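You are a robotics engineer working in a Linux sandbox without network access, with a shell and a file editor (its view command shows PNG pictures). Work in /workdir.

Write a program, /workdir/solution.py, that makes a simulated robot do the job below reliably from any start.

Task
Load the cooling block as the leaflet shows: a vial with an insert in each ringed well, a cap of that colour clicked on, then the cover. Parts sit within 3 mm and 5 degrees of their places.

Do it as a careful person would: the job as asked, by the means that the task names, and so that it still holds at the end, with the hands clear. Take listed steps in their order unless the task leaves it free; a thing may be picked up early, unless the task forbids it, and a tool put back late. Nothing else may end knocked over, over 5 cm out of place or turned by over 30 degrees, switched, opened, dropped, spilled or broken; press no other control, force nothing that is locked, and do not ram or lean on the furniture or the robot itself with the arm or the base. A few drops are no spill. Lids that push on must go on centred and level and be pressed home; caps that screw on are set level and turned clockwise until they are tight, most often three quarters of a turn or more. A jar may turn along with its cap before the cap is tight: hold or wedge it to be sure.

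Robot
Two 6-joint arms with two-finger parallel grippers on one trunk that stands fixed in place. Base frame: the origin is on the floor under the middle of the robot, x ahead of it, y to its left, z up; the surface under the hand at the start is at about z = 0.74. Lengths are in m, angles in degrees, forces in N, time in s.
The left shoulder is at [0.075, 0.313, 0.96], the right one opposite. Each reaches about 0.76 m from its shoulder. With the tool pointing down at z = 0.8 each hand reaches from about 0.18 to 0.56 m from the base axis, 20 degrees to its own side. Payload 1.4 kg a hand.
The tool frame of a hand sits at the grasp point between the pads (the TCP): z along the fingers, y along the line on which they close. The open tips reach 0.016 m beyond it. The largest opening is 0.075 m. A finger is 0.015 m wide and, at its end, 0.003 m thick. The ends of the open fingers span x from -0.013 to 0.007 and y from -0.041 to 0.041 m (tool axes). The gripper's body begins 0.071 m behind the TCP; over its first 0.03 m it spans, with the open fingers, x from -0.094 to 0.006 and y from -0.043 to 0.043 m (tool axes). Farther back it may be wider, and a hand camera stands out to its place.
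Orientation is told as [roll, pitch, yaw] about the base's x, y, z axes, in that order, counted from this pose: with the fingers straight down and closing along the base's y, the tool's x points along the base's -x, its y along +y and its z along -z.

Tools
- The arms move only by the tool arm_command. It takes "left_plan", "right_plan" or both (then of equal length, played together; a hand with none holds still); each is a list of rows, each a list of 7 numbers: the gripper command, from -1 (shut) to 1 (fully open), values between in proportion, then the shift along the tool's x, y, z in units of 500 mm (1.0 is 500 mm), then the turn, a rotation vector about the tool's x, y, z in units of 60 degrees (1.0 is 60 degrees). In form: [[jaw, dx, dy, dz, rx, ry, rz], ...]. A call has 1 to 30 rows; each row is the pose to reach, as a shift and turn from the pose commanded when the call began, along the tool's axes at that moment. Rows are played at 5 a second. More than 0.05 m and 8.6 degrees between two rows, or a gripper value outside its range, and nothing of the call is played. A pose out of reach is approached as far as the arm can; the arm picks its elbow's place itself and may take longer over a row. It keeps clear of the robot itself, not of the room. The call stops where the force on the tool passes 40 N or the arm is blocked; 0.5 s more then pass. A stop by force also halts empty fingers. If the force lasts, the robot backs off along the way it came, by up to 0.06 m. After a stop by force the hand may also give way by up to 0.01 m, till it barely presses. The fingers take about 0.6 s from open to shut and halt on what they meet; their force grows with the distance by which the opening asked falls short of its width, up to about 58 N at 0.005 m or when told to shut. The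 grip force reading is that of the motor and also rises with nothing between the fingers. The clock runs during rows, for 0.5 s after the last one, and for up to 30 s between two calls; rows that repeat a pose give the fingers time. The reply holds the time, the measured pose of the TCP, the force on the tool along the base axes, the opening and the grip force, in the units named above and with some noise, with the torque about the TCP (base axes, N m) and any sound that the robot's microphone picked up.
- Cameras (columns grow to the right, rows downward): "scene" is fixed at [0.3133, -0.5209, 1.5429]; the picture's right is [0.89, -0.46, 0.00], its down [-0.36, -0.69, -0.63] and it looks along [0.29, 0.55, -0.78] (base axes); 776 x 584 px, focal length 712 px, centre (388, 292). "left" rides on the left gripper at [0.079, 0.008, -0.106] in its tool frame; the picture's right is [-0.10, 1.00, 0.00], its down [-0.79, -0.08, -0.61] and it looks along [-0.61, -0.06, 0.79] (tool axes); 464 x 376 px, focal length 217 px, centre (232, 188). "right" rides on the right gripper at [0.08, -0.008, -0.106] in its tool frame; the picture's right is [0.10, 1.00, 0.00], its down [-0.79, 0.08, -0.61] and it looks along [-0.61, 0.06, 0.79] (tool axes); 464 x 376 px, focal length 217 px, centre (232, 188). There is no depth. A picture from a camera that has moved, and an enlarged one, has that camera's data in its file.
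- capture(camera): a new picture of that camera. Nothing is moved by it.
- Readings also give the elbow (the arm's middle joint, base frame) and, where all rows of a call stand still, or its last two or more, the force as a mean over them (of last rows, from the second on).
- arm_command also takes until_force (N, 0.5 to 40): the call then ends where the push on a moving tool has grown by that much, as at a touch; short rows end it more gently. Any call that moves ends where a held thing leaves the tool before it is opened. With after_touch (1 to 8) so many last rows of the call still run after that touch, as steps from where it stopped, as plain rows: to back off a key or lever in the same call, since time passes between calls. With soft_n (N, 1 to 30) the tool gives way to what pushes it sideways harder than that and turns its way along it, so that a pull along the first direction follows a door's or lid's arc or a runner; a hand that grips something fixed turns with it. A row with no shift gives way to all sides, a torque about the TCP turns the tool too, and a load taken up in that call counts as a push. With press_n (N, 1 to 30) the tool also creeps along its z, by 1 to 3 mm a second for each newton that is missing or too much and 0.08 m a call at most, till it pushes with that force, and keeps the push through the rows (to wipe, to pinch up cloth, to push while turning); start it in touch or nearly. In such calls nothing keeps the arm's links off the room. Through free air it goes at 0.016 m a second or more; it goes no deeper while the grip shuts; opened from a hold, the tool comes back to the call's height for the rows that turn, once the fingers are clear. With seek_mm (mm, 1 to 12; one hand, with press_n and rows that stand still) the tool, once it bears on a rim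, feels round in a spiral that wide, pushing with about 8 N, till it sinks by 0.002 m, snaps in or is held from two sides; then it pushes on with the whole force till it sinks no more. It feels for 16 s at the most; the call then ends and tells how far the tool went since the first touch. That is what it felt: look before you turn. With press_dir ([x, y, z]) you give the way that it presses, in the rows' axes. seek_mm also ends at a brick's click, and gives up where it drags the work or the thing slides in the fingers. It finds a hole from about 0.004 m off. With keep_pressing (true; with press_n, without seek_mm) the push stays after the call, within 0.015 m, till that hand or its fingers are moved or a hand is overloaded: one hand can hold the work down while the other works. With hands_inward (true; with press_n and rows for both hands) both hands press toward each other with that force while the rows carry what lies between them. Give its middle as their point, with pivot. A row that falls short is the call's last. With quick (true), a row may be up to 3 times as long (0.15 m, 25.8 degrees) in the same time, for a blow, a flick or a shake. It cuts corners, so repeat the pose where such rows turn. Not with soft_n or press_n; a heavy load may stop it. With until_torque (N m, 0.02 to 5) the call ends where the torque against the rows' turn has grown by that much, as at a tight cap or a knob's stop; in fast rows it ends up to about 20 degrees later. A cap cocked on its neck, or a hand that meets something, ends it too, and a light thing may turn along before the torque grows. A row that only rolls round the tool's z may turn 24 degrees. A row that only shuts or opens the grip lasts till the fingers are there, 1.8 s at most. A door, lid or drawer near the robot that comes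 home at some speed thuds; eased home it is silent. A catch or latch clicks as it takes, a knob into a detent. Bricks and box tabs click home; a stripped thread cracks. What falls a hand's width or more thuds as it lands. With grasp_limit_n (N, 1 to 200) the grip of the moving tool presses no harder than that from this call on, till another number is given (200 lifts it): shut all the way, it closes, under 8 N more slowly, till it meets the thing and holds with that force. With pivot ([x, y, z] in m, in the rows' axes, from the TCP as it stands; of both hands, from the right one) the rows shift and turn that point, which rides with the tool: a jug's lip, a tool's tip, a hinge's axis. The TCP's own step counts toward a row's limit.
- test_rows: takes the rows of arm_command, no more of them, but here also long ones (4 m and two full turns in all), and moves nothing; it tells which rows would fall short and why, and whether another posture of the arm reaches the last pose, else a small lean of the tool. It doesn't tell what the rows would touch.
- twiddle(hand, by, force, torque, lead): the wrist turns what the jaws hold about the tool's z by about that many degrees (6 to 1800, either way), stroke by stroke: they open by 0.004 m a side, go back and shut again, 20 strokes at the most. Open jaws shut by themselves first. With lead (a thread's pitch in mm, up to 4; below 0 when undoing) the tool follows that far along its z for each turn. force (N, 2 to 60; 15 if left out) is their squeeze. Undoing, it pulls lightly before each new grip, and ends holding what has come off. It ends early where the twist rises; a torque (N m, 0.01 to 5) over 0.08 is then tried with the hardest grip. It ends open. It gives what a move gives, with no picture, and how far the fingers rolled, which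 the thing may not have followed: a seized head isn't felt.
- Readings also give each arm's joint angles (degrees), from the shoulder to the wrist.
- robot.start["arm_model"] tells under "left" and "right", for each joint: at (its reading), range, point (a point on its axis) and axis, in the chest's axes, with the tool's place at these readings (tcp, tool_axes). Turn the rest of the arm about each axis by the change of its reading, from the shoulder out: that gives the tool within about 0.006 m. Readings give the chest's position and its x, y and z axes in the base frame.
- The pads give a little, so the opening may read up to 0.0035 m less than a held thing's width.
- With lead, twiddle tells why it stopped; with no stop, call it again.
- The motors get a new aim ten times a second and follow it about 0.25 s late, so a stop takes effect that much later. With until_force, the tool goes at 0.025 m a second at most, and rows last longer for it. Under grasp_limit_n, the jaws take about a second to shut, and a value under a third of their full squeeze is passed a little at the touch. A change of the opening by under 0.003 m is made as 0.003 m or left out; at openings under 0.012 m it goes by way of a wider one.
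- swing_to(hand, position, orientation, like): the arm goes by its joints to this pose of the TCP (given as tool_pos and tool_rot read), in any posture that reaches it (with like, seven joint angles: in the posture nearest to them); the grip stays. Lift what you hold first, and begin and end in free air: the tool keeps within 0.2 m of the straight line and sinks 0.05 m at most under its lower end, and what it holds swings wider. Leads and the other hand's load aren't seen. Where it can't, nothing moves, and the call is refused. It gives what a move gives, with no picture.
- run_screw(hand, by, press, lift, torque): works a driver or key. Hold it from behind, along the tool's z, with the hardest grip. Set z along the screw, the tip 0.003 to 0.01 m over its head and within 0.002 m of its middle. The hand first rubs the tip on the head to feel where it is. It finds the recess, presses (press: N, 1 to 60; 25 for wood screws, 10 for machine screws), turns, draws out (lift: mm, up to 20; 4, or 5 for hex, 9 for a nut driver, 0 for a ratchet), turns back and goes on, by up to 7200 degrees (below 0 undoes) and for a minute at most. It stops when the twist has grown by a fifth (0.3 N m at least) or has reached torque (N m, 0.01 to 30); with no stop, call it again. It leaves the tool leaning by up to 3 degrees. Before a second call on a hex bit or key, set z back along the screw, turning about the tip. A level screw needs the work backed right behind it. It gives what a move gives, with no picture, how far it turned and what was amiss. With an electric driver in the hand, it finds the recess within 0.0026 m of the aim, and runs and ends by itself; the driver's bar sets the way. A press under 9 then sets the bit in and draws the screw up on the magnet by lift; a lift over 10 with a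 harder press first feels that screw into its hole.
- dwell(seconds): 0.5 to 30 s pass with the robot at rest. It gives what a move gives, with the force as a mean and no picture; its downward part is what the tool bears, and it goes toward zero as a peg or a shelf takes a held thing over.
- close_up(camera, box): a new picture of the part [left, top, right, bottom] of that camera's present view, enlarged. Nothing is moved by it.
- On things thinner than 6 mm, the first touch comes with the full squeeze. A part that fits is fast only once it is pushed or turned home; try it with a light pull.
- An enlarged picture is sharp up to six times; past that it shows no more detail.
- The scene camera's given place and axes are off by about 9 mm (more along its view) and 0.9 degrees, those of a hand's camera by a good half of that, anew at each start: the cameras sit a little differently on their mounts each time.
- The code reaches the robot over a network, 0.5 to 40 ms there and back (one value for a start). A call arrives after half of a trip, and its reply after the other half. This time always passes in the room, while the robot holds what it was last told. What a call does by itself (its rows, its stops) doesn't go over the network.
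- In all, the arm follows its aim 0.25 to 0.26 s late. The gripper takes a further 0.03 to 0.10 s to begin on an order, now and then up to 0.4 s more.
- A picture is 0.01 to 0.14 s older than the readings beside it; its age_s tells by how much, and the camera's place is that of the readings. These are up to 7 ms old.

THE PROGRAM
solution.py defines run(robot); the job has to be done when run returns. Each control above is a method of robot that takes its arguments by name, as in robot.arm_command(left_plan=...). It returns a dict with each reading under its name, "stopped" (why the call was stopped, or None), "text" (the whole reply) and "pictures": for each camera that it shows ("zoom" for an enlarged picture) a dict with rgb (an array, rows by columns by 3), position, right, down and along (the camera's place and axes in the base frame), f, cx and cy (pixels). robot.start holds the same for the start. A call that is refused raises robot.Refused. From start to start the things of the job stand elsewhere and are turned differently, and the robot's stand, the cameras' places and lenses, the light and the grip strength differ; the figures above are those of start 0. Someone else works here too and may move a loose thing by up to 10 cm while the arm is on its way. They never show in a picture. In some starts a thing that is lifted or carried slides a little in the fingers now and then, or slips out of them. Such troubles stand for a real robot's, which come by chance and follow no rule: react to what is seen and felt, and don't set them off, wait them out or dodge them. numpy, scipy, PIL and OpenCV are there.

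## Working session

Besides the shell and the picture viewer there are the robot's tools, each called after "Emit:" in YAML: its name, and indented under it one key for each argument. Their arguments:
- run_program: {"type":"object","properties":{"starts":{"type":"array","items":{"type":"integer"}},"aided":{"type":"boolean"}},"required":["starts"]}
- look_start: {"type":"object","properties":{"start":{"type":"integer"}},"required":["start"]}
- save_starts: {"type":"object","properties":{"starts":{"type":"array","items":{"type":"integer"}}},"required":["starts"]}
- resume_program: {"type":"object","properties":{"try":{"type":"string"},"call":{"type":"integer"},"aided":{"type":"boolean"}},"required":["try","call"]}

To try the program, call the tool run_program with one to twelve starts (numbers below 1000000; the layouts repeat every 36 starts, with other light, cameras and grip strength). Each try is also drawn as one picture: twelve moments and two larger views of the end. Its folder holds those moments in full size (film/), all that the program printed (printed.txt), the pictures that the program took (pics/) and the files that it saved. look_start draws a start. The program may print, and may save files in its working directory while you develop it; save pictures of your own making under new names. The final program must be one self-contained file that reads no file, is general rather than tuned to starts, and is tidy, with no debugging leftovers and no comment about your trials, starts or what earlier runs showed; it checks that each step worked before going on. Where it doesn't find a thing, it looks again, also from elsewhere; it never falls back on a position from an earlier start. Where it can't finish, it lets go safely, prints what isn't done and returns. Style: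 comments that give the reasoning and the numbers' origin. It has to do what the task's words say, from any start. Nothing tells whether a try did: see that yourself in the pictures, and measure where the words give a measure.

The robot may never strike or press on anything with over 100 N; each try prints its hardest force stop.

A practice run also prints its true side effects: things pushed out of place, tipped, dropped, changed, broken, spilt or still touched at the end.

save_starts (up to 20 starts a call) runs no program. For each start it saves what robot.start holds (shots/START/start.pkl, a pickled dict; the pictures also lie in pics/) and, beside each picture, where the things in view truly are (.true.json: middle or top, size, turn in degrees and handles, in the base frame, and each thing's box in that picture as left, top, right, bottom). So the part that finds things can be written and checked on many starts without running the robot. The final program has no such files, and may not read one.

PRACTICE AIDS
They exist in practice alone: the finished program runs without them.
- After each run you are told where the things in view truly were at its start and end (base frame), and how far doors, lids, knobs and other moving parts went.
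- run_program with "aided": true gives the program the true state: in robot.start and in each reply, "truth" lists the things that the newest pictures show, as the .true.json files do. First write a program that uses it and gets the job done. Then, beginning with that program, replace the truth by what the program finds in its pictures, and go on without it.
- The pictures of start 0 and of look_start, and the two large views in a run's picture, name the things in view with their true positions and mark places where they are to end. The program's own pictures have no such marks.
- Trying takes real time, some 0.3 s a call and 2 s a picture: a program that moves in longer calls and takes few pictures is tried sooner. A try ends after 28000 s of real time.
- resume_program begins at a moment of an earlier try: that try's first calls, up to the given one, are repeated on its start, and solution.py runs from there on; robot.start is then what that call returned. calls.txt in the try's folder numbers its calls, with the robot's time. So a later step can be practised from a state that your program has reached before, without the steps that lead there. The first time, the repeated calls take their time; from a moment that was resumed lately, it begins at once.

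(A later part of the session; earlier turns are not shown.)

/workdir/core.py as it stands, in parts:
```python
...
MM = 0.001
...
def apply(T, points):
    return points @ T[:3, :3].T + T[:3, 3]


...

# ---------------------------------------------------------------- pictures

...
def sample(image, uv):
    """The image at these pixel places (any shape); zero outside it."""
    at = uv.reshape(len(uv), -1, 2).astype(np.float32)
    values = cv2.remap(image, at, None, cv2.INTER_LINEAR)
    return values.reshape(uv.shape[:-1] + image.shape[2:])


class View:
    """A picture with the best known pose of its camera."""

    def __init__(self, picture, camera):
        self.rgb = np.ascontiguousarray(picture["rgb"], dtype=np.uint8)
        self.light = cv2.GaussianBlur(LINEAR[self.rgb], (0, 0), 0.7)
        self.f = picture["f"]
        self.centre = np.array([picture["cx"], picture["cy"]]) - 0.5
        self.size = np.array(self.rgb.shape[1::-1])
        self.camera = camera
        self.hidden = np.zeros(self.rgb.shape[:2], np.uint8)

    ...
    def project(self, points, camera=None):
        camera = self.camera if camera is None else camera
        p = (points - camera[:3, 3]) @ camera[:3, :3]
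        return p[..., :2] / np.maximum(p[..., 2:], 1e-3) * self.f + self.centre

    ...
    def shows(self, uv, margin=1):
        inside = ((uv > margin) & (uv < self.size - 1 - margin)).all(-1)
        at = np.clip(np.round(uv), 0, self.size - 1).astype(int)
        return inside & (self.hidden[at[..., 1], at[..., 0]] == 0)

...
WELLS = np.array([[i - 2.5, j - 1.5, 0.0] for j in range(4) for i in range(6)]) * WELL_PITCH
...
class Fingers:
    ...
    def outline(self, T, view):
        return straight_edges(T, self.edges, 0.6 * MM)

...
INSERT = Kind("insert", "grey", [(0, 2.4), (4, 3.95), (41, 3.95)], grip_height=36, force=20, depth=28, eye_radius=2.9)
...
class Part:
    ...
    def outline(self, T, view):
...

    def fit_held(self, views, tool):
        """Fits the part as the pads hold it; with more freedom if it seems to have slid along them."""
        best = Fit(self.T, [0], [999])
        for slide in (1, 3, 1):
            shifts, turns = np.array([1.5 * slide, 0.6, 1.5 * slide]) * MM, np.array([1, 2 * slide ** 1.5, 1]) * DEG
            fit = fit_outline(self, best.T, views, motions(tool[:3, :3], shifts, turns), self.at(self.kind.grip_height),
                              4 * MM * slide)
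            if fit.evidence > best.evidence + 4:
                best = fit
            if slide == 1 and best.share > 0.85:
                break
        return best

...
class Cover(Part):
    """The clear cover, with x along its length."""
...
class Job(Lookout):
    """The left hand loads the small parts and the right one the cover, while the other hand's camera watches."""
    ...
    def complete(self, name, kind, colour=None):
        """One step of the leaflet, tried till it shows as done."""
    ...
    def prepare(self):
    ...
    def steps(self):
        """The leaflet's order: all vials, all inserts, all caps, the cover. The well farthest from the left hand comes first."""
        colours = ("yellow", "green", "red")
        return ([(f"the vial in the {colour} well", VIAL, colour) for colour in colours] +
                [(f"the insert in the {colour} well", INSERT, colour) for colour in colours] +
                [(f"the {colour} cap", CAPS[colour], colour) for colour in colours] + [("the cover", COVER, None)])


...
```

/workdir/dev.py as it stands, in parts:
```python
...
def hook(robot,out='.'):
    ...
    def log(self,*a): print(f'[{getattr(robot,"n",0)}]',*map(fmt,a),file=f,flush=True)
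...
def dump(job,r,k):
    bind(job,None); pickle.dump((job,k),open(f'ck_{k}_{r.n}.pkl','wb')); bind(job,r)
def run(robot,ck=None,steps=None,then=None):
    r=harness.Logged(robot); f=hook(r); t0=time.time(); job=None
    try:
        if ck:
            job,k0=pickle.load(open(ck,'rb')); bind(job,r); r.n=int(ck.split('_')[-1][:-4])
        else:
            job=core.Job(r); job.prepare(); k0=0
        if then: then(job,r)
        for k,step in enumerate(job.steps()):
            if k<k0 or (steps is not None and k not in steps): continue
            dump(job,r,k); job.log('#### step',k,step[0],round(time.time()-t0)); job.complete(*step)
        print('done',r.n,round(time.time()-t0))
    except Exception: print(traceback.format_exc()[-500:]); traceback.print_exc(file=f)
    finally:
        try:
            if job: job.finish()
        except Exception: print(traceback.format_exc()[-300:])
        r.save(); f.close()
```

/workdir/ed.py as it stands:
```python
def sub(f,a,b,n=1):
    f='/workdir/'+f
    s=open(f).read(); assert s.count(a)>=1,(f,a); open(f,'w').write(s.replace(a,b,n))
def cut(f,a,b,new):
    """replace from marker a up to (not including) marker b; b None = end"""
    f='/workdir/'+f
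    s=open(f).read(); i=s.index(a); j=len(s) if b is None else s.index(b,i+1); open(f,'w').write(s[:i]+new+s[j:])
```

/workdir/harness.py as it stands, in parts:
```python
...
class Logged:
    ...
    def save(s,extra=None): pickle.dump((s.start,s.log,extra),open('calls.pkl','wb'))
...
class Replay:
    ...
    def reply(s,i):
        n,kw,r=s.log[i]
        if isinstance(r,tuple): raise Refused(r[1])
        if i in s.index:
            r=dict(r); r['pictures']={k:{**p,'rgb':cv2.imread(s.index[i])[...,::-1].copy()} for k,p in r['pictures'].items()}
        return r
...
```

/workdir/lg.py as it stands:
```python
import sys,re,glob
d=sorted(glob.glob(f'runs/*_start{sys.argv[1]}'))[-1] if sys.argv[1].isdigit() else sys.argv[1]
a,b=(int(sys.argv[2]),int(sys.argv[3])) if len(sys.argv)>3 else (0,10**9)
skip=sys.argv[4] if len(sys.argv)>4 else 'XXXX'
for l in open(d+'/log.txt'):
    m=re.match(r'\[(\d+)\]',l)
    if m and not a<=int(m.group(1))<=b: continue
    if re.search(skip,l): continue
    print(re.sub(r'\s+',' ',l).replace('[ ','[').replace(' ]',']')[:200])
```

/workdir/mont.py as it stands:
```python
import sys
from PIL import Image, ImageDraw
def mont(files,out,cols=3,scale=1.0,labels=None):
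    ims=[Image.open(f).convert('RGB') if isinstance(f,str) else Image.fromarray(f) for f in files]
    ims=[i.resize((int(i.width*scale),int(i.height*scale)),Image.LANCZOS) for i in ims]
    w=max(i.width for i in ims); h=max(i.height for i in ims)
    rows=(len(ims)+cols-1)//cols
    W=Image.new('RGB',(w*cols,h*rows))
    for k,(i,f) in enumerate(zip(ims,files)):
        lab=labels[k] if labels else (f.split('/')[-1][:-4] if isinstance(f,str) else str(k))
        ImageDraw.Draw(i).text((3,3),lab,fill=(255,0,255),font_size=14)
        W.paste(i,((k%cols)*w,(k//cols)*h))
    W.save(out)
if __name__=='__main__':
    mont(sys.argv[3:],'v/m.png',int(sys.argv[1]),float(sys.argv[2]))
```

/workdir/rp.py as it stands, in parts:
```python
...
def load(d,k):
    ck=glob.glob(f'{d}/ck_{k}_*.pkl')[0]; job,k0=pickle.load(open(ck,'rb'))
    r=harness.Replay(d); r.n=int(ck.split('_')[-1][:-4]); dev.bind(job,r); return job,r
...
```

View /workdir/v/m.png

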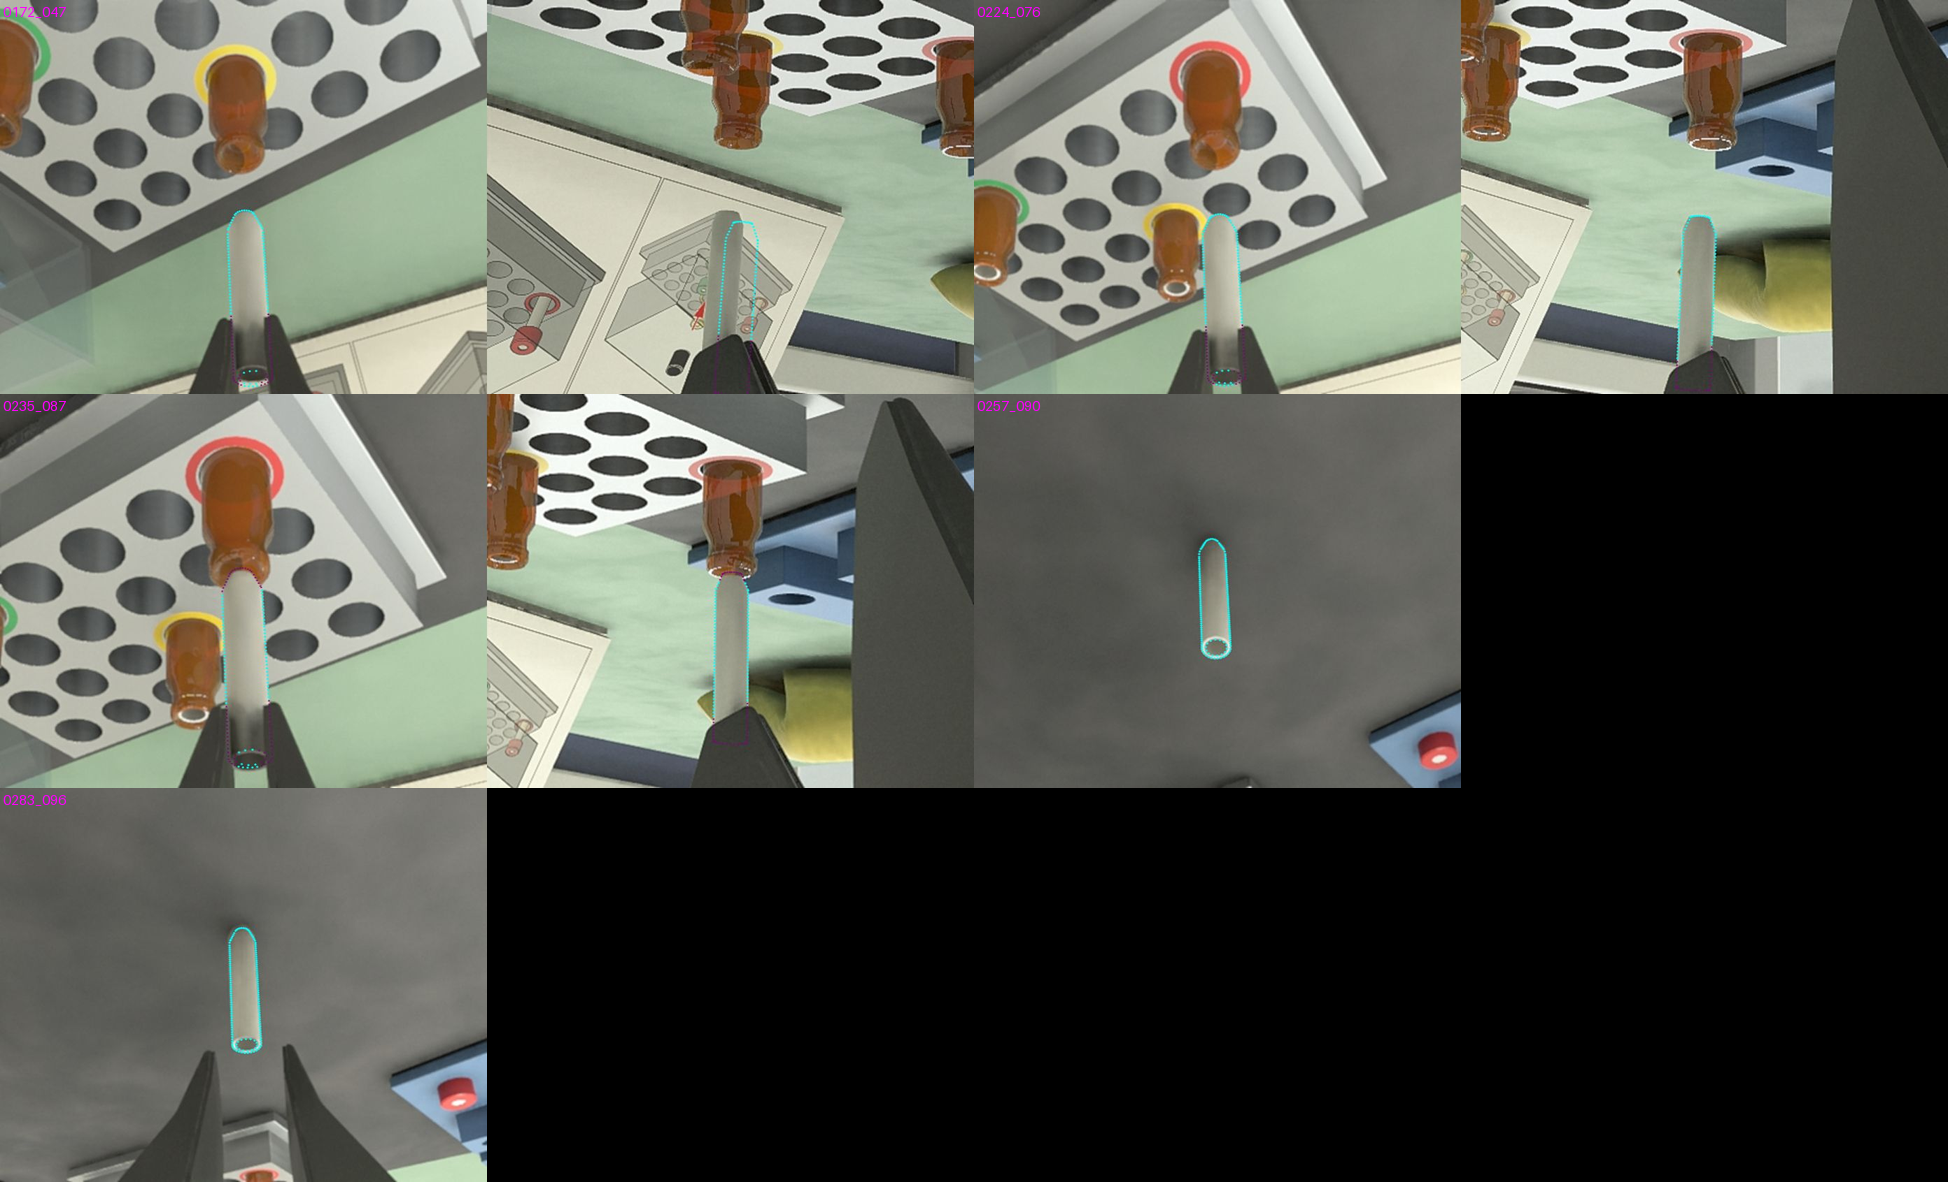

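```bash
cd /workdir && python lg.py 73 100 215 'board|at grasp' | cut -c1-260; python lg.py 73 320 345 'board|at grasp' | cut -c1-160
```

```text
[103] placed [0.85 0.87] [104 95] [-0.35 -0.22 -0. 4.68 -1.1 0.] 
[103] empty shows 49.5 
[103] #### step 1 the vial in the green well 62 
[103] == pick vial az -7.1 lean 28.0 0.0247 [1. 0. 13.] gap 18.0 cost 0 
[106] look vial True 0.913 [104] [-0.08 -0.66 0.3 0.18 5.05 -0.] 
[108] look vial True 0.973 [111] [0.36 -0.2 0.15 -3.89 6.97 0.] 
[110] grip 13.9 
[111] way in: az -35.0 lean 27.9 
[115] held [0.85 0.95] [73 81] [-0.28 0.37 -1.93 -4.17 -4.42 2.2] 
[115] error [-2.04 0.72 45.77] turn [0.22 -0.39 0.] [0.1 0.2 -1.4] 
[118] held [0.82 0.94] [82 81] [-0. 0.05 0.06 -11.43 -10.35 5.95] 
[118] error [0.12 -0.58 3.28] turn [0.36 -0.97 0.] [0.3 0.1 0.6] 
[121] held [0.84 0.9] [63 42] [0.1 0.05 0.4 1.39 -3.41 -0.69] 
[121] error [-0.12 0.4 -5.95] turn [-0.07 -0.37 0.] [0. 0. 1.3] 
[121] in after 2 
[122] down [0.89 0.08 -15.23] [-0.9 0. -1.] 
[126] placed [0.87 0.76] [106 111] [0.24 0.14 -0.02 2.51 1.85 0.] 
[126] empty shows 51.5 
[126] #### step 2 the vial in the red well 80 
[126] == pick vial az -98.3 lean 28.0 0.0247 [1. 0. 13.] gap 7.6 cost 1.3 
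[129] look vial False 0.754 [142] [4.59 -0.22 -0.74 -0. 0. -40.48] 
[131] look vial True 0.952 [124] [-0.6 -0.02 0.34 0. 0. 0.47] 
[135] grip 13.9 
[136] set down [330.08 111.6 758.37] az -120.1 lean 32.7 [-0.5 -0.87 -0.] 
[141] down [-0.62 0.45 0.13 -0.53 0.91 -4.18] 
[155] survey [0.33 0.11 0.74] False [('vial', 0, [0.331, 0.109, 0.745]), ('insert', 1, [0.495, 0.154, 0.769]), ('insert', 1, [0.496, 0.199, 0.769]), ('insert', 1, [0.497, 0.244, 0.769]), ('red cap', 1
[155] == pick vial az 63.5 lean -42.0 0.0247 [-4. 0. 14.] gap 5.1 cost 8.5 
[157] look vial False 0.732 [164] [-4.12 0.71 -0.45 0. 0. -81.05] 
[159] look vial False 0.735 [166] [-0.99 0.06 0.82 0. -0. -12.48] 
[164] grip 13.1 
[169] way in: az -27.6 lean 47.4 
[173] held [0.49 0.59] [68 90] [-0.03 0.11 -0.88 0.16 -54.75 -0.03] 
[173] error [-2.48 1.44 44.05] turn [-1.55 -2.34 0.] [0.3 0.1 1.1] 
[176] held [0.41 0.55] [75 107] [2.05 -0.17 -1.25 7.08 106.12 -7.75] 
[176] TROUBLE the vial in the red well it doesn't show in the hand as it should 
[178] way in: az -27.6 lean 44.3 
[181] held [0.6 0.61] [68 92] [0.07 -0.04 0.01 1.19 7.01 -1.18] 
[181] error [-1.15 1.52 44.99] turn [0.14 0.55 -0.] [1.6 -1. -0.2] 
[184] held [0.44 0.61] [72 114] [-0.07 -0.31 0.07 12.52 -10.39 -12.25] 
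[184] error [-0.6 1.29 2.06] turn [-0.99 0.12 0.] [0. 0.4 0.9] 
[187] held [0.55 0.6] [77 82] [1.22 -0.03 -0.77 4.38 72.48 -4.15] 
[187] error [-2.07 0.19 -7.36] turn [1.4 3.95 -0.] [0.4 -0.2 0.] 
[187] in after 2 
[188] down [-0.6 -0.09 -17.72] [0.3 0.1 0.7] 
[192] placed [0.56 0.51] [138 124] [0.55 0.14 0.35 2.33 -16.76 0.] 
[192] empty shows 159.0 
[199] placed [0.64 0.49] [99 135] [0. 0.35 0.55 13.21 10.65 0.] 
[199] empty shows 67.0 
[199] #### step 3 the insert in the yellow well 135 
[199] == pick insert az -18.6 lean 28.0 0.0179 [1. 0. 13.] gap 22.0 cost 0 
[202] look insert True 0.978 [93] [-0.74 0.29 0.36 -1.85 -5.63 0.] 
[204] look insert True 0.903 [103] [-0.38 0.26 0.6 -4.95 -4.61 -0.] 
[207] grip 6.9 
[208] way in: az -28.9 lean 27.2 
[212] held [0.94 0.94] [101 95] [0.09 0.09 0.56 2.84 20.42 -1.48] 
[212] vial [0.88 0.9] [95 93] [-0.34 -0.13 0. 6.17 -0.33 0.] 
[212] error [-1.42 -1.07 18.64] turn [0.28 1.09 -0.] [-1.1 1.1 -0.1] 
[215] held [0.96 0.94] [82 82] [0.12 0.07 0.02 -4.23 3.97 2.29] 
[215] vial [0.88 0.82] [90 90] [-0.11 -0.07 0. 4.74 2.84 0.] 
[215] error [-0.61 -0.6 2.85] turn [0.34 0.29 -0.] [-0.2 0.5 0.9] 
Traceback (most recent call last): 
 File "/workdir/dev.py", line 43, in run 
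 dump(job,r,k); job.log('#### step',k,step[0],round(time.time()-t0)); job.complete(*step) 
 ~~~~~~~~~~~~^^^^^^^ 
 File "/workdir/core.py", line 2045, in complete 
 raise Trouble(f"{ATTEMPTS} attempts failed") 
core.Trouble: 8 attempts failed 
[321] held [0.81 0.88] [78 90] [0.08 -0.05 0. 2.58 2.4 -1.47] 
[321] vial [0.67 0.52] [92 121] [-0.76 -0.2 0.01 45.37 29.65 -0.] 
[321] error [-1.31 -0.54 4.42] turn [-0.41 -0.04 -0.] [-0.7 1.3 -0.4] 
[324] held [0.81 0.93] [78 73] [0.01 0.06 -0.06 -3.4 2.97 1.95] 
[324] vial [0.55 0.38] [93 120] [0.8 -0.43 0.01 46.39 11.78 -0.] 
[324] error [2.86 -1.89 -0.09] turn [-0.22 -0.45 0.] [-1.2 0.8 3.] 
[327] held [0.86 0.92] [73 75] [-0.06 0.01 -0.01 -1.42 -4.76 0.81] 
[327] vial [0.69 0.51] [91 117] [-0.94 0.13 0.01 31.89 32.19 -0.] 
[327] error [-0.62 -0.24 1.67] turn [0.26 0.02 -0.] [1.6 -0.2 0.3] 
[330] held [0.83 0.96] [78 73] [0.15 -0.05 -0.02 4.02 7.42 -2.3] 
[330] vial [0.58 0.45] [93 121] [1.18 -0.94 0. 25.51 20.76 -0.] 
[330] error [2.58 -2.24 -0.2] turn [-0.42 -0.42 0.] [0.8 -0.4 2.9] 
[333] held [0.86 0.89] [72 75] [-0.07 0.02 -0.02 -3. -4.45 1.72] 
[333] vial [0.62 0.52] [90 116] [-0.85 0.67 0. 20.43 16.3 -0.] 
[333] error [-0.52 0.83 1.59] turn [0.5 0.16 -0.] [-0.5 0.2 -0.4] 
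[336] held [0.8 0.95] [80 77] [0.11 0. 0. 2.58 5.53 -1.49] 
[336] vial [0.63 0.48] [92 122] [1.05 -0.42 0.01 32.9 13.51 -0.] 
[336] error [4.13 -2. -0.32] turn [-0.77 -0.53 -0.] [-1. 0.5 2.7] 
[339] held [0.8 0.89] [80 81] [-0.03 0.05 -0.02 -1.62 -2.54 0.94] 
[339] vial [0.6 0.53] [92 123] [-0.82 0.5 0. 23.18 4. -0.] 
[339] error [2.71 0.02 2.58] turn [-0.08 -0.22 0.] [0.5 -0.1 -0.5] 
[342] held [0.86 0.91] [80 77] [0.01 -0.05 0.05 2.85 0.61 -1.65] 
[342] vial [0.66 0.51] [90 119] [-0.35 0.02 0. 23.33 17.5 -0.] 
[342] error [0.04 0.07 2.49] turn [-0.14 0.05 0.] [1.5 -0.9 -0.4] 
[345] held [0.81 0.92] [78 74] [-0.01 0.03 -0.01 -2.24 0.59 1.29] 
[345] vial [0.55 0.43] [92 123] [1.42 -0.83 0. 27.34 6.44 -0.] 
[345] error [2.24 -1.1 -0.09] turn [-0.39 -0.57 -0.] [-1.3 1.5 2.5] 
Traceback (most recent call last): 
 File "/workdir/dev.py", line 43, in run 
 dump(job,r,k); job.log('#### step',k,step[0],round(time.time()-t0)); job.complete(*step) 
 ~~~~~~~~~~~~^^^^^^^ 
 File "/workdir/core.py", line 2045, in complete 
 raise Trouble(f"{ATTEMPTS} attempts failed") 
core.Trouble: 8 attempts failed 
```

```bash
cd /workdir && ls runs/022_start73/pics | awk -F_ '{print $1}' | uniq | wc -l; python - <<'EOF'
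import harness
from mont import mont
import glob
d='runs/022_start73'; r=harness.Replay(d)
fs=[r.index[i] for i in sorted(r.index) if 142<=i<=155]
fs+=[sorted(glob.glob(f'{d}/fits/{n:04d}_*'))[0] for n in (131,159,192)]
print(fs); mont(fs[:-1],'v/m.png',3,0.9)
EOF
```

```text
560
['runs/022_start73/pics/172_zoom.png', 'runs/022_start73/pics/178_zoom.png', 'runs/022_start73/pics/181_zoom.png', 'runs/022_start73/fits/0131_032.jpg', 'runs/022_start73/fits/0159_034.jpg', 'runs/022_start73/fits/0192_050.jpg']
```

View /workdir/v/m.png

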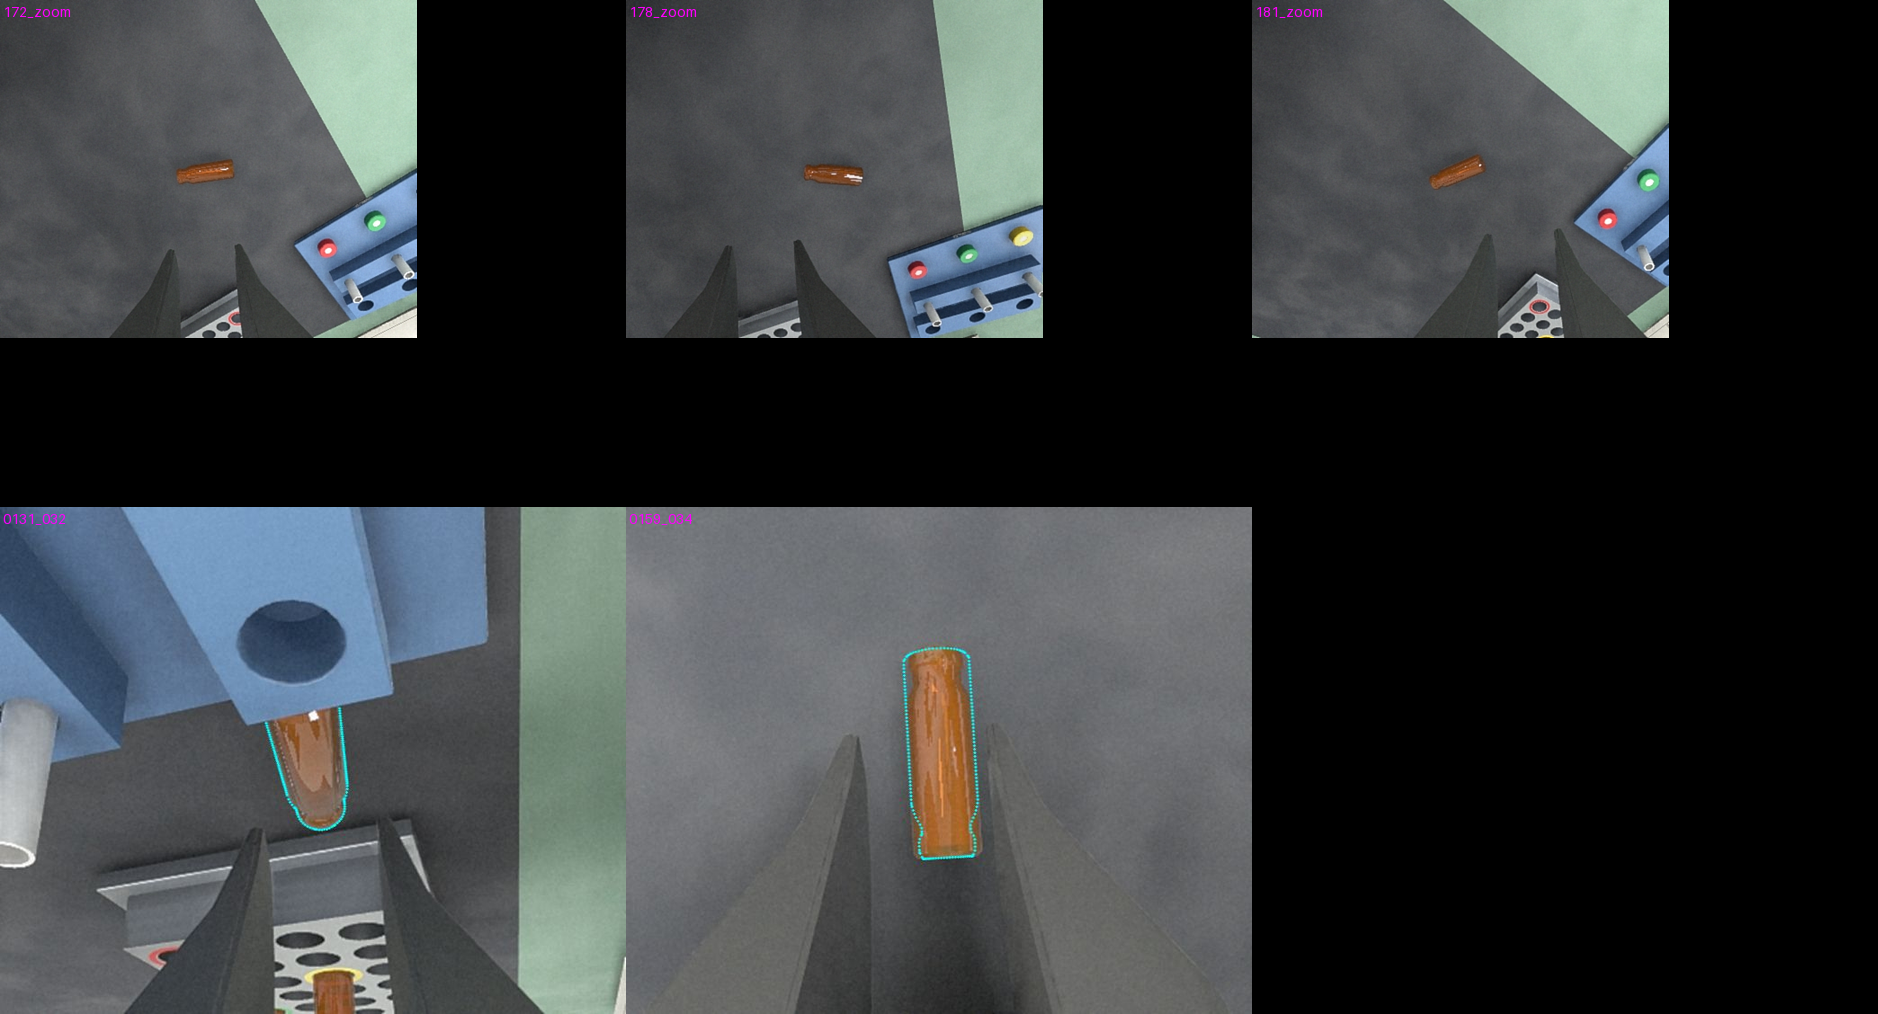

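```bash
cd /workdir && python lg.py 107 215 330 'board|at grasp|\] vial|push' | cut -c1-330;  python lg.py 107 330 500 'board|at grasp|\] vial|push|look|grip' | cut -c1-130 | tail -32
```

```text
[216] held [0.83 0.94] [63 64] [-0.06 0.08 -0.06 -1.26 -2.48 0.67] 
[216] error [-0.61 0.6 -6.06] turn [0.46 -0.04 -0.] [-0.3 -0.4 -0.2] 
[216] in after 2 
[217] down [-0.03 1.23 -27.82] [-0.4 0.6 0.7] 
[221] insert shows 225.5 
[221] #### step 6 the yellow cap 141 
[221] == pick yellow cap az -265.9 lean -35.0 0.0256 [-4. 0. 14.] gap 6.6 cost 7.9 
[225] look yellow cap True 1.0 [76] [-4.2 -0.76 0.09 0. 0. -13.68] 
[227] look yellow cap True 0.831 [77] [-0.66 -1.86 -0.17 -0. -0. 2.57] 
[230] grip 14.6 
[231] way in: az -29.6 lean 55.1 
[236] held [1. 0.25] [35 7] [0.9 0.23 -1.32 14.2 -7.22 -20.25] 
[236] error [-3.13 1.96 56.28] turn [-1.49 0.71 0.] [0.4 0. 0.2] 
[239] held [0.89 0.] [36 5] [-0.05 -0.01 0.18 4.2 -2.61 -5.94] 
[239] error [1.07 -0.72 4.04] turn [-0.45 -0.24 0.] [-0.7 0. 1.1] 
[242] held [0.89 0.] [36 0] [0.21 0.15 -0.16 5.8 2.37 -8.13] 
[242] error [-0.27 0.74 -5.9] turn [-0.33 0.28 -0.] [0.3 0.7 0.2] 
[242] in after 2 
[244] TROUBLE the yellow cap the left arm was stopped: stopped in row 4 (left hand): the arm was blocked; the commanded pose is now the measured one 
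[246] way in: az -29.6 lean 54.7 
[252] held [0.92 0.42] [38 8] [-0.19 0.07 0.05 -3.76 0.18 5.32] 
[252] error [-3.23 2.32 54.33] turn [0.4 -0.17 -0.] [1.4 -0.4 -0.3] 
[255] held [0.97 0.25] [36 8] [-0.6 -0.14 0.98 0.3 -3.33 -0.47] 
[255] error [0.71 -1.27 3.62] turn [0.06 -0.3 0.] [-0.2 -0.9 0.9] 
[258] held [0.95 0.] [38 0] [0.76 0.25 -1.09 2.34 3.75 -3.27] 
[258] error [-1.28 1.03 -6.21] turn [-0.01 0.2 -0.] [0.4 0. 1.1] 
[258] in after 2 
[261] TROUBLE the yellow cap the left arm was stopped: stopped in row 4 (left hand): the arm was blocked; the commanded pose is now the measured one 
[263] set down [321.85 117.43 754.45] az -35.1 lean 42.7 [0.17 -0.12 0.98] 
[270] down [4.92 -3.04 0.36 -17.32 -17.58 -0.38] 
[284] survey [0.34 0.11 0.74] False [('red cap', 1, [0.44, 0.137, 0.752]), ('yellow cap', 1, [0.335, 0.11, 0.745]), ('green cap', -1, [0.437, 0.182, 0.752])] 
[284] == pick yellow cap az -34.7 lean 24.0 0.0256 [1. 0. 13.] gap 6.7 cost 0.333 
[286] look yellow cap False 0.835 [103] [-0.53 -0.44 -0.72 3.49 0.07 -0.] 
[288] look yellow cap False 0.933 [105] [-0.77 0.55 -0.82 3.26 6.66 -0.] 
[292] grip 14.4 
[297] way in: az -29.6 lean 24.4 
[301] held [0.9 0.92] [70 37] [-0.52 0.28 -0.32 -8.3 -7.43 3.73] 
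[301] error [-2.96 0.55 35.81] turn [0.4 -0.79 -0.] [-2.2 2. 0.5] 
[304] held [0.93 0.88] [71 34] [0.04 0.02 -0. -1.62 2. 0.72] 
[304] error [-1.81 -1.56 2.38] turn [0.63 0.51 -0.] [-0.4 -0.5 1.] 
[307] held [0.96 0.83] [70 36] [0. -0.04 0.01 -0.15 -0.23 0.07] 
[307] error [-1.44 1.66 -2.12] turn [0.09 0.24 -0.] [1.1 -2. -1.2] 
[311] held [0.87 0.78] [70 36] [-0.01 0. 0.01 -7.85 -0.23 3.51] 
[311] error [1.53 0.92 0.05] turn [0.26 -0.73 -0.] [-0.3 0.2 2.9] 
[315] held [0.9 0.86] [70 35] [0.03 0. -0.04 7.46 0.32 -3.34] 
[315] error [-0.08 0.9 -6.1] turn [-0.17 0.18 0.] [-0.8 0.4 1.] 
[315] in after 4 
[319] down [-0.9 1.43 -7.28] [-1.8 0.7 0.2] 
[323] placed [0.94 0.96] [105 105] [-0.93 1.03 0.21 -15.02 -21.07 -0.] 
[323] #### step 7 the green cap 218 
[323] TROUBLE the green cap there is no way to take it 
[367] down [1.47 -0.57 -7.23] [1.1 -0.9 1.1] 
[371] placed [0.9 0.95] [105 105] [0.77 -0.57 0.19 7.26 -4.06 -0.] 
[371] #### step 8 the red cap 247 
[371] == pick red cap az -23.0 lean 28.0 0.0256 [3.5 0. 13.] gap 6.3 cost 1.0 
[380] way in: az -28.2 lean 28.4 
[384] held [0.86 0.94] [73 31] [1.14 0.19 -2.85 15.7 8.81 -8.54] 
[384] error [-1.78 0.03 39.79] turn [-0.81 0.64 0.] [-2.1 1.2 -0.2] 
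[387] held [0.79 0.91] [72 34] [0.17 0.04 -0.17 -3.71 7.46 2.1] 
[387] error [-1.42 2.54 1.78] turn [0.82 0.31 -0.] [1.4 -0.7 -0.2] 
[390] held [0.9 0.85] [72 34] [-0.06 -0.03 0.11 1.88 4.05 -1.04] 
[390] error [-0.72 1.58 1.64] turn [0.42 0.26 -0.] [-0.2 -1. -0.5] 
[393] held [0.89 0.91] [73 33] [0.01 0.04 -0.08 -4.97 -11.31 2.73] 
[393] error [0.43 0.8 -4.83] turn [0.08 -0.88 0.] [-0.2 0.5 1.5] 
[393] in after 3 
[398] down [-0.38 -0.39 -7.16] [0.8 -0.8 0.6] 
[402] placed [0.9 0.96] [105 105] [0.38 -0.42 0.22 -4.94 -16.69 0.] 
[402] #### step 9 the cover 269 
[402] == pick cover az 12.6 lean 28.0 0.0276 [1. 0. 13.] gap 109.3 cost 0.167 
[416] way in: az 21.0 lean 28.6 
[420] held [0.63 0.76] [557 547] [0.82 -0.12 3.15 -16.44 -0.87 -34.49] 
[420] error [-2.45 -4.28 40.4] turn [-0.95 0.35 2.39] [-1.4 -0.7 0.] 
[423] held [0.62 0.71] [556 522] [0.03 -0.1 0.44 -1.34 2.52 -1.41] 
[423] error [-0.75 -2.21 1.45] turn [-0.24 0.5 0.18] [-4.2 -4. -1.6] 
[426] held [0.54 0.71] [556 517] [-0.22 0.15 -0.32 0.2 -2.13 1.7] 
[426] error [-0.06 -1.59 0.45] turn [0.09 0.01 0.05] [0.9 0.5 -1.9] 
[430] held [0.61 0.76] [557 516] [0.81 -0.05 -0.31 -2.6 13.42 -3.13] 
[430] error [0.96 0.06 -0.16] turn [0.1 0.33 -0.03] [0.6 -0.4 0.3] 
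[434] held [0.56 0.81] [551 504] [-0.12 0. -0.05 2.72 -3.61 -0.18] 
[434] error [0.41 -0.23 -4.69] turn [-0.1 -0.37 -0.4] [-0.3 0.1 -0.7] 
[434] in after 4 
[436] down [2.04 0.52 -17.97] [-0.3 -0.4 -0.1] 
[440] placed [0.49 0.69] [539 550] [0.57 0.99 -0.02 0.34 1.55 -1.31] 
```

```bash
cd /workdir && cat >> dev.py <<'EOF'

# ---- a data set of fits, for tuning offline
import copy
def record(robot):
    data=[]; depth=[0]
    if not hasattr(core,'_orig'): core._orig={(c,n):c.__dict__[n] for c,n in ((core.Part,'fit'),(core.Part,'fit_held'),(core.Cover,'fit_held'),(core.View,'__init__'))}
    def init(self,*a): core._orig[core.View,'__init__'](self,*a); self.call=robot.n
    core.View.__init__=init
    def wrap(cls,name,f):
        def g(self,views,*a,**k):
            import sys
            who=sys._getframe(1).f_code.co_name
            before=copy.copy(self); before.bench=copy.copy(self.bench); before.bench.parts=[]; before.bench.board=copy.copy(self.bench.board)
            vs=[(v.call,v.camera.copy(),np.packbits(v.hidden>0)) for v in views]
            depth[0]+=1
            try: fit=f(self,views,*a,**k)
            finally: depth[0]-=1
            if not depth[0] and who in ('look_at','measure','confirm'): data.append(dict(n=robot.n,who=who,name=name,part=before,views=vs,a=a,k=k,fit=fit))
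            return fit
        setattr(cls,name,g)
    for (c,n),f in core._orig.items():
        if c is not core.View: wrap(c,n,f)
    wrap(core.Cover,'fit',core.Cover.fit)
    return data
def views_of(replay,item):
    vs=[]
    for call,cam,hid in item['views']:
        v=core.View(replay.reply(call-1)['pictures']['zoom'],cam); v.hidden=np.unpackbits(hid)[:v.hidden.size].reshape(v.hidden.shape); vs.append(v)
    return vs
EOF
python - <<'EOF'
from ed import *
sub('dev.py',"f=hook(r); t0=time.time()","f=hook(r); data=record(r); t0=time.time()")
sub('dev.py',"r.save(); f.close()","r.save(); f.close(); pickle.dump(data,open('fits.pkl','wb'))")
EOF
cat > mkset.py <<'EOF'
import sys,pickle,core,dev,harness,io,contextlib
d=sys.argv[1]; r=harness.Replay(d); data=dev.record(r); stop=int(sys.argv[2]) if len(sys.argv)>2 else 10**9
r.log=r.log[:stop]
job=core.Job(r)
with contextlib.redirect_stdout(io.StringIO()):
  try:
    job.prepare()
    for s in job.steps(): job.complete(*s)
  except Exception as e: err=e
  else: err=None
print(d,r.n,len(data),repr(err)); pickle.dump(data,open(d+'/fits.pkl','wb'))
EOF
export OMP_NUM_THREADS=1 OPENBLAS_NUM_THREADS=1; (python mkset.py runs/022_start80 & python mkset.py runs/022_start73 330; python mkset.py runs/022_start107; wait)
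```

```text
runs/022_start73 330 63 EOFError('replay diverged at 330: arm_command')
runs/022_start80 494 68 Trouble('8 attempts failed')
runs/022_start107 440 74 None
```

```bash
cd /workdir && cat > t20.py <<'EOF'
import sys,pickle,core,dev,harness,glob
from core import *
np.set_printoptions(precision=2,suppress=True,linewidth=200)
for d in ['runs/022_start80','runs/022_start73','runs/022_start107']:
    r=harness.Replay(d); data=pickle.load(open(d+'/fits.pkl','rb')); k=0
    for it in data:
        p=it['part']
        if p.kind is INSERT and it['name']=='fit_held':
            k+=1
            if k%4!=1: continue
            for v in dev.views_of(r,it):
                pts,_,out=p.outline(it['fit'].T,v); uv=v.project(pts-1.0*MM*out); c=sample(v.rgb,uv)[v.shows(uv)].astype(float)
                top=apply(p.bench.block,WELLS[[1,2,3,7,8,9,13,15,16]]+[.01,.01,0]); uv=v.project(top); t=sample(v.rgb,uv)[v.shows(uv)]
                sat=(c.max(1)-c.min(1))/c.max(1)
                print(d[-3:],it['n'],np.median(c,0),np.percentile(sat,[10,50,90]),'block',np.median(t,0) if len(t) else '')
EOF
python t20.py
```

```text
t80 172 [143. 141. 122.] [0.13 0.14 0.15] block [166. 168. 156.]
t80 172 [137. 121. 107.] [0.11 0.13 0.16] block [211.5 216.5 211. ]
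t80 199 [134. 132. 112.] [0.13 0.15 0.17] block [178. 181. 169.]
t80 199 [103.5 104.   91. ] [0.12 0.14 0.15] block [209. 213. 206.]
t80 227 [133. 131. 112.] [0.12 0.16 0.18] block [162. 163. 149.]
t80 227 [133. 134. 116.] [0.13 0.14 0.16] block [241.5 246.5 241. ]
t73 212 [141. 143. 137.] [0.03 0.04 0.07] block [165. 170. 170.]
t73 212 [143. 144. 131.] [0.08 0.09 0.11] block [239. 241. 236.]
t73 239 [122. 124. 117.] [0.03 0.05 0.08] block [172.5 178.  177. ]
t73 239 [114. 116. 105.] [0.08 0.1  0.11] block [207. 210. 206.]
t73 265 [130. 131. 123.] [0.02 0.05 0.07] block [170. 175. 171.]
t73 265 [137. 138. 125.] [0.08 0.1  0.12] block [238.5 241.5 237.5]
t73 277 [131. 132. 125.] [0.03 0.05 0.07] block [160. 163. 161.]
t73 277 [128. 129. 116.] [0.08 0.09 0.11] block [224. 226. 222.]
t73 291 [134. 136. 128.] [0.03 0.05 0.07] block [163. 167. 165.]
t73 291 [128.  128.5 118. ] [0.08 0.1  0.11] block [234. 236. 232.]
t73 303 [138.5 140.  132. ] [0.03 0.05 0.07] block [159. 163. 162.]
t73 303 [129.  129.5 117. ] [0.08 0.1  0.11] block [239.  241.5 237.5]
t73 315 [125.  124.  117.5] [0.02 0.05 0.07] block [164. 169. 165.]
t73 315 [132. 133. 120.] [0.08 0.1  0.11] block [239.5 241.5 237.5]
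t73 327 [130. 131. 124.] [0.03 0.05 0.08] block [158. 162. 162.]
t73 327 [121. 121. 109.] [0.09 0.1  0.12] block [210.5 213.  208.5]
107 161 [155. 157. 146.] [0.06 0.06 0.08] block [179. 184. 180.]
107 161 [125. 130. 120.] [0.06 0.08 0.09] block [239.5 248.5 252. ]
107 187 [135.5 137.5 127. ] [0.06 0.07 0.09] block [181. 187. 182.]
107 187 [97. 99. 93.] [0.06 0.07 0.09] block [206.  213.5 215.5]
107 216 [137.  139.  127.5] [0.05 0.07 0.09] block [159. 163. 158.]
107 216 [124. 127. 117.] [0.06 0.08 0.09] block [234. 242. 246.]
```

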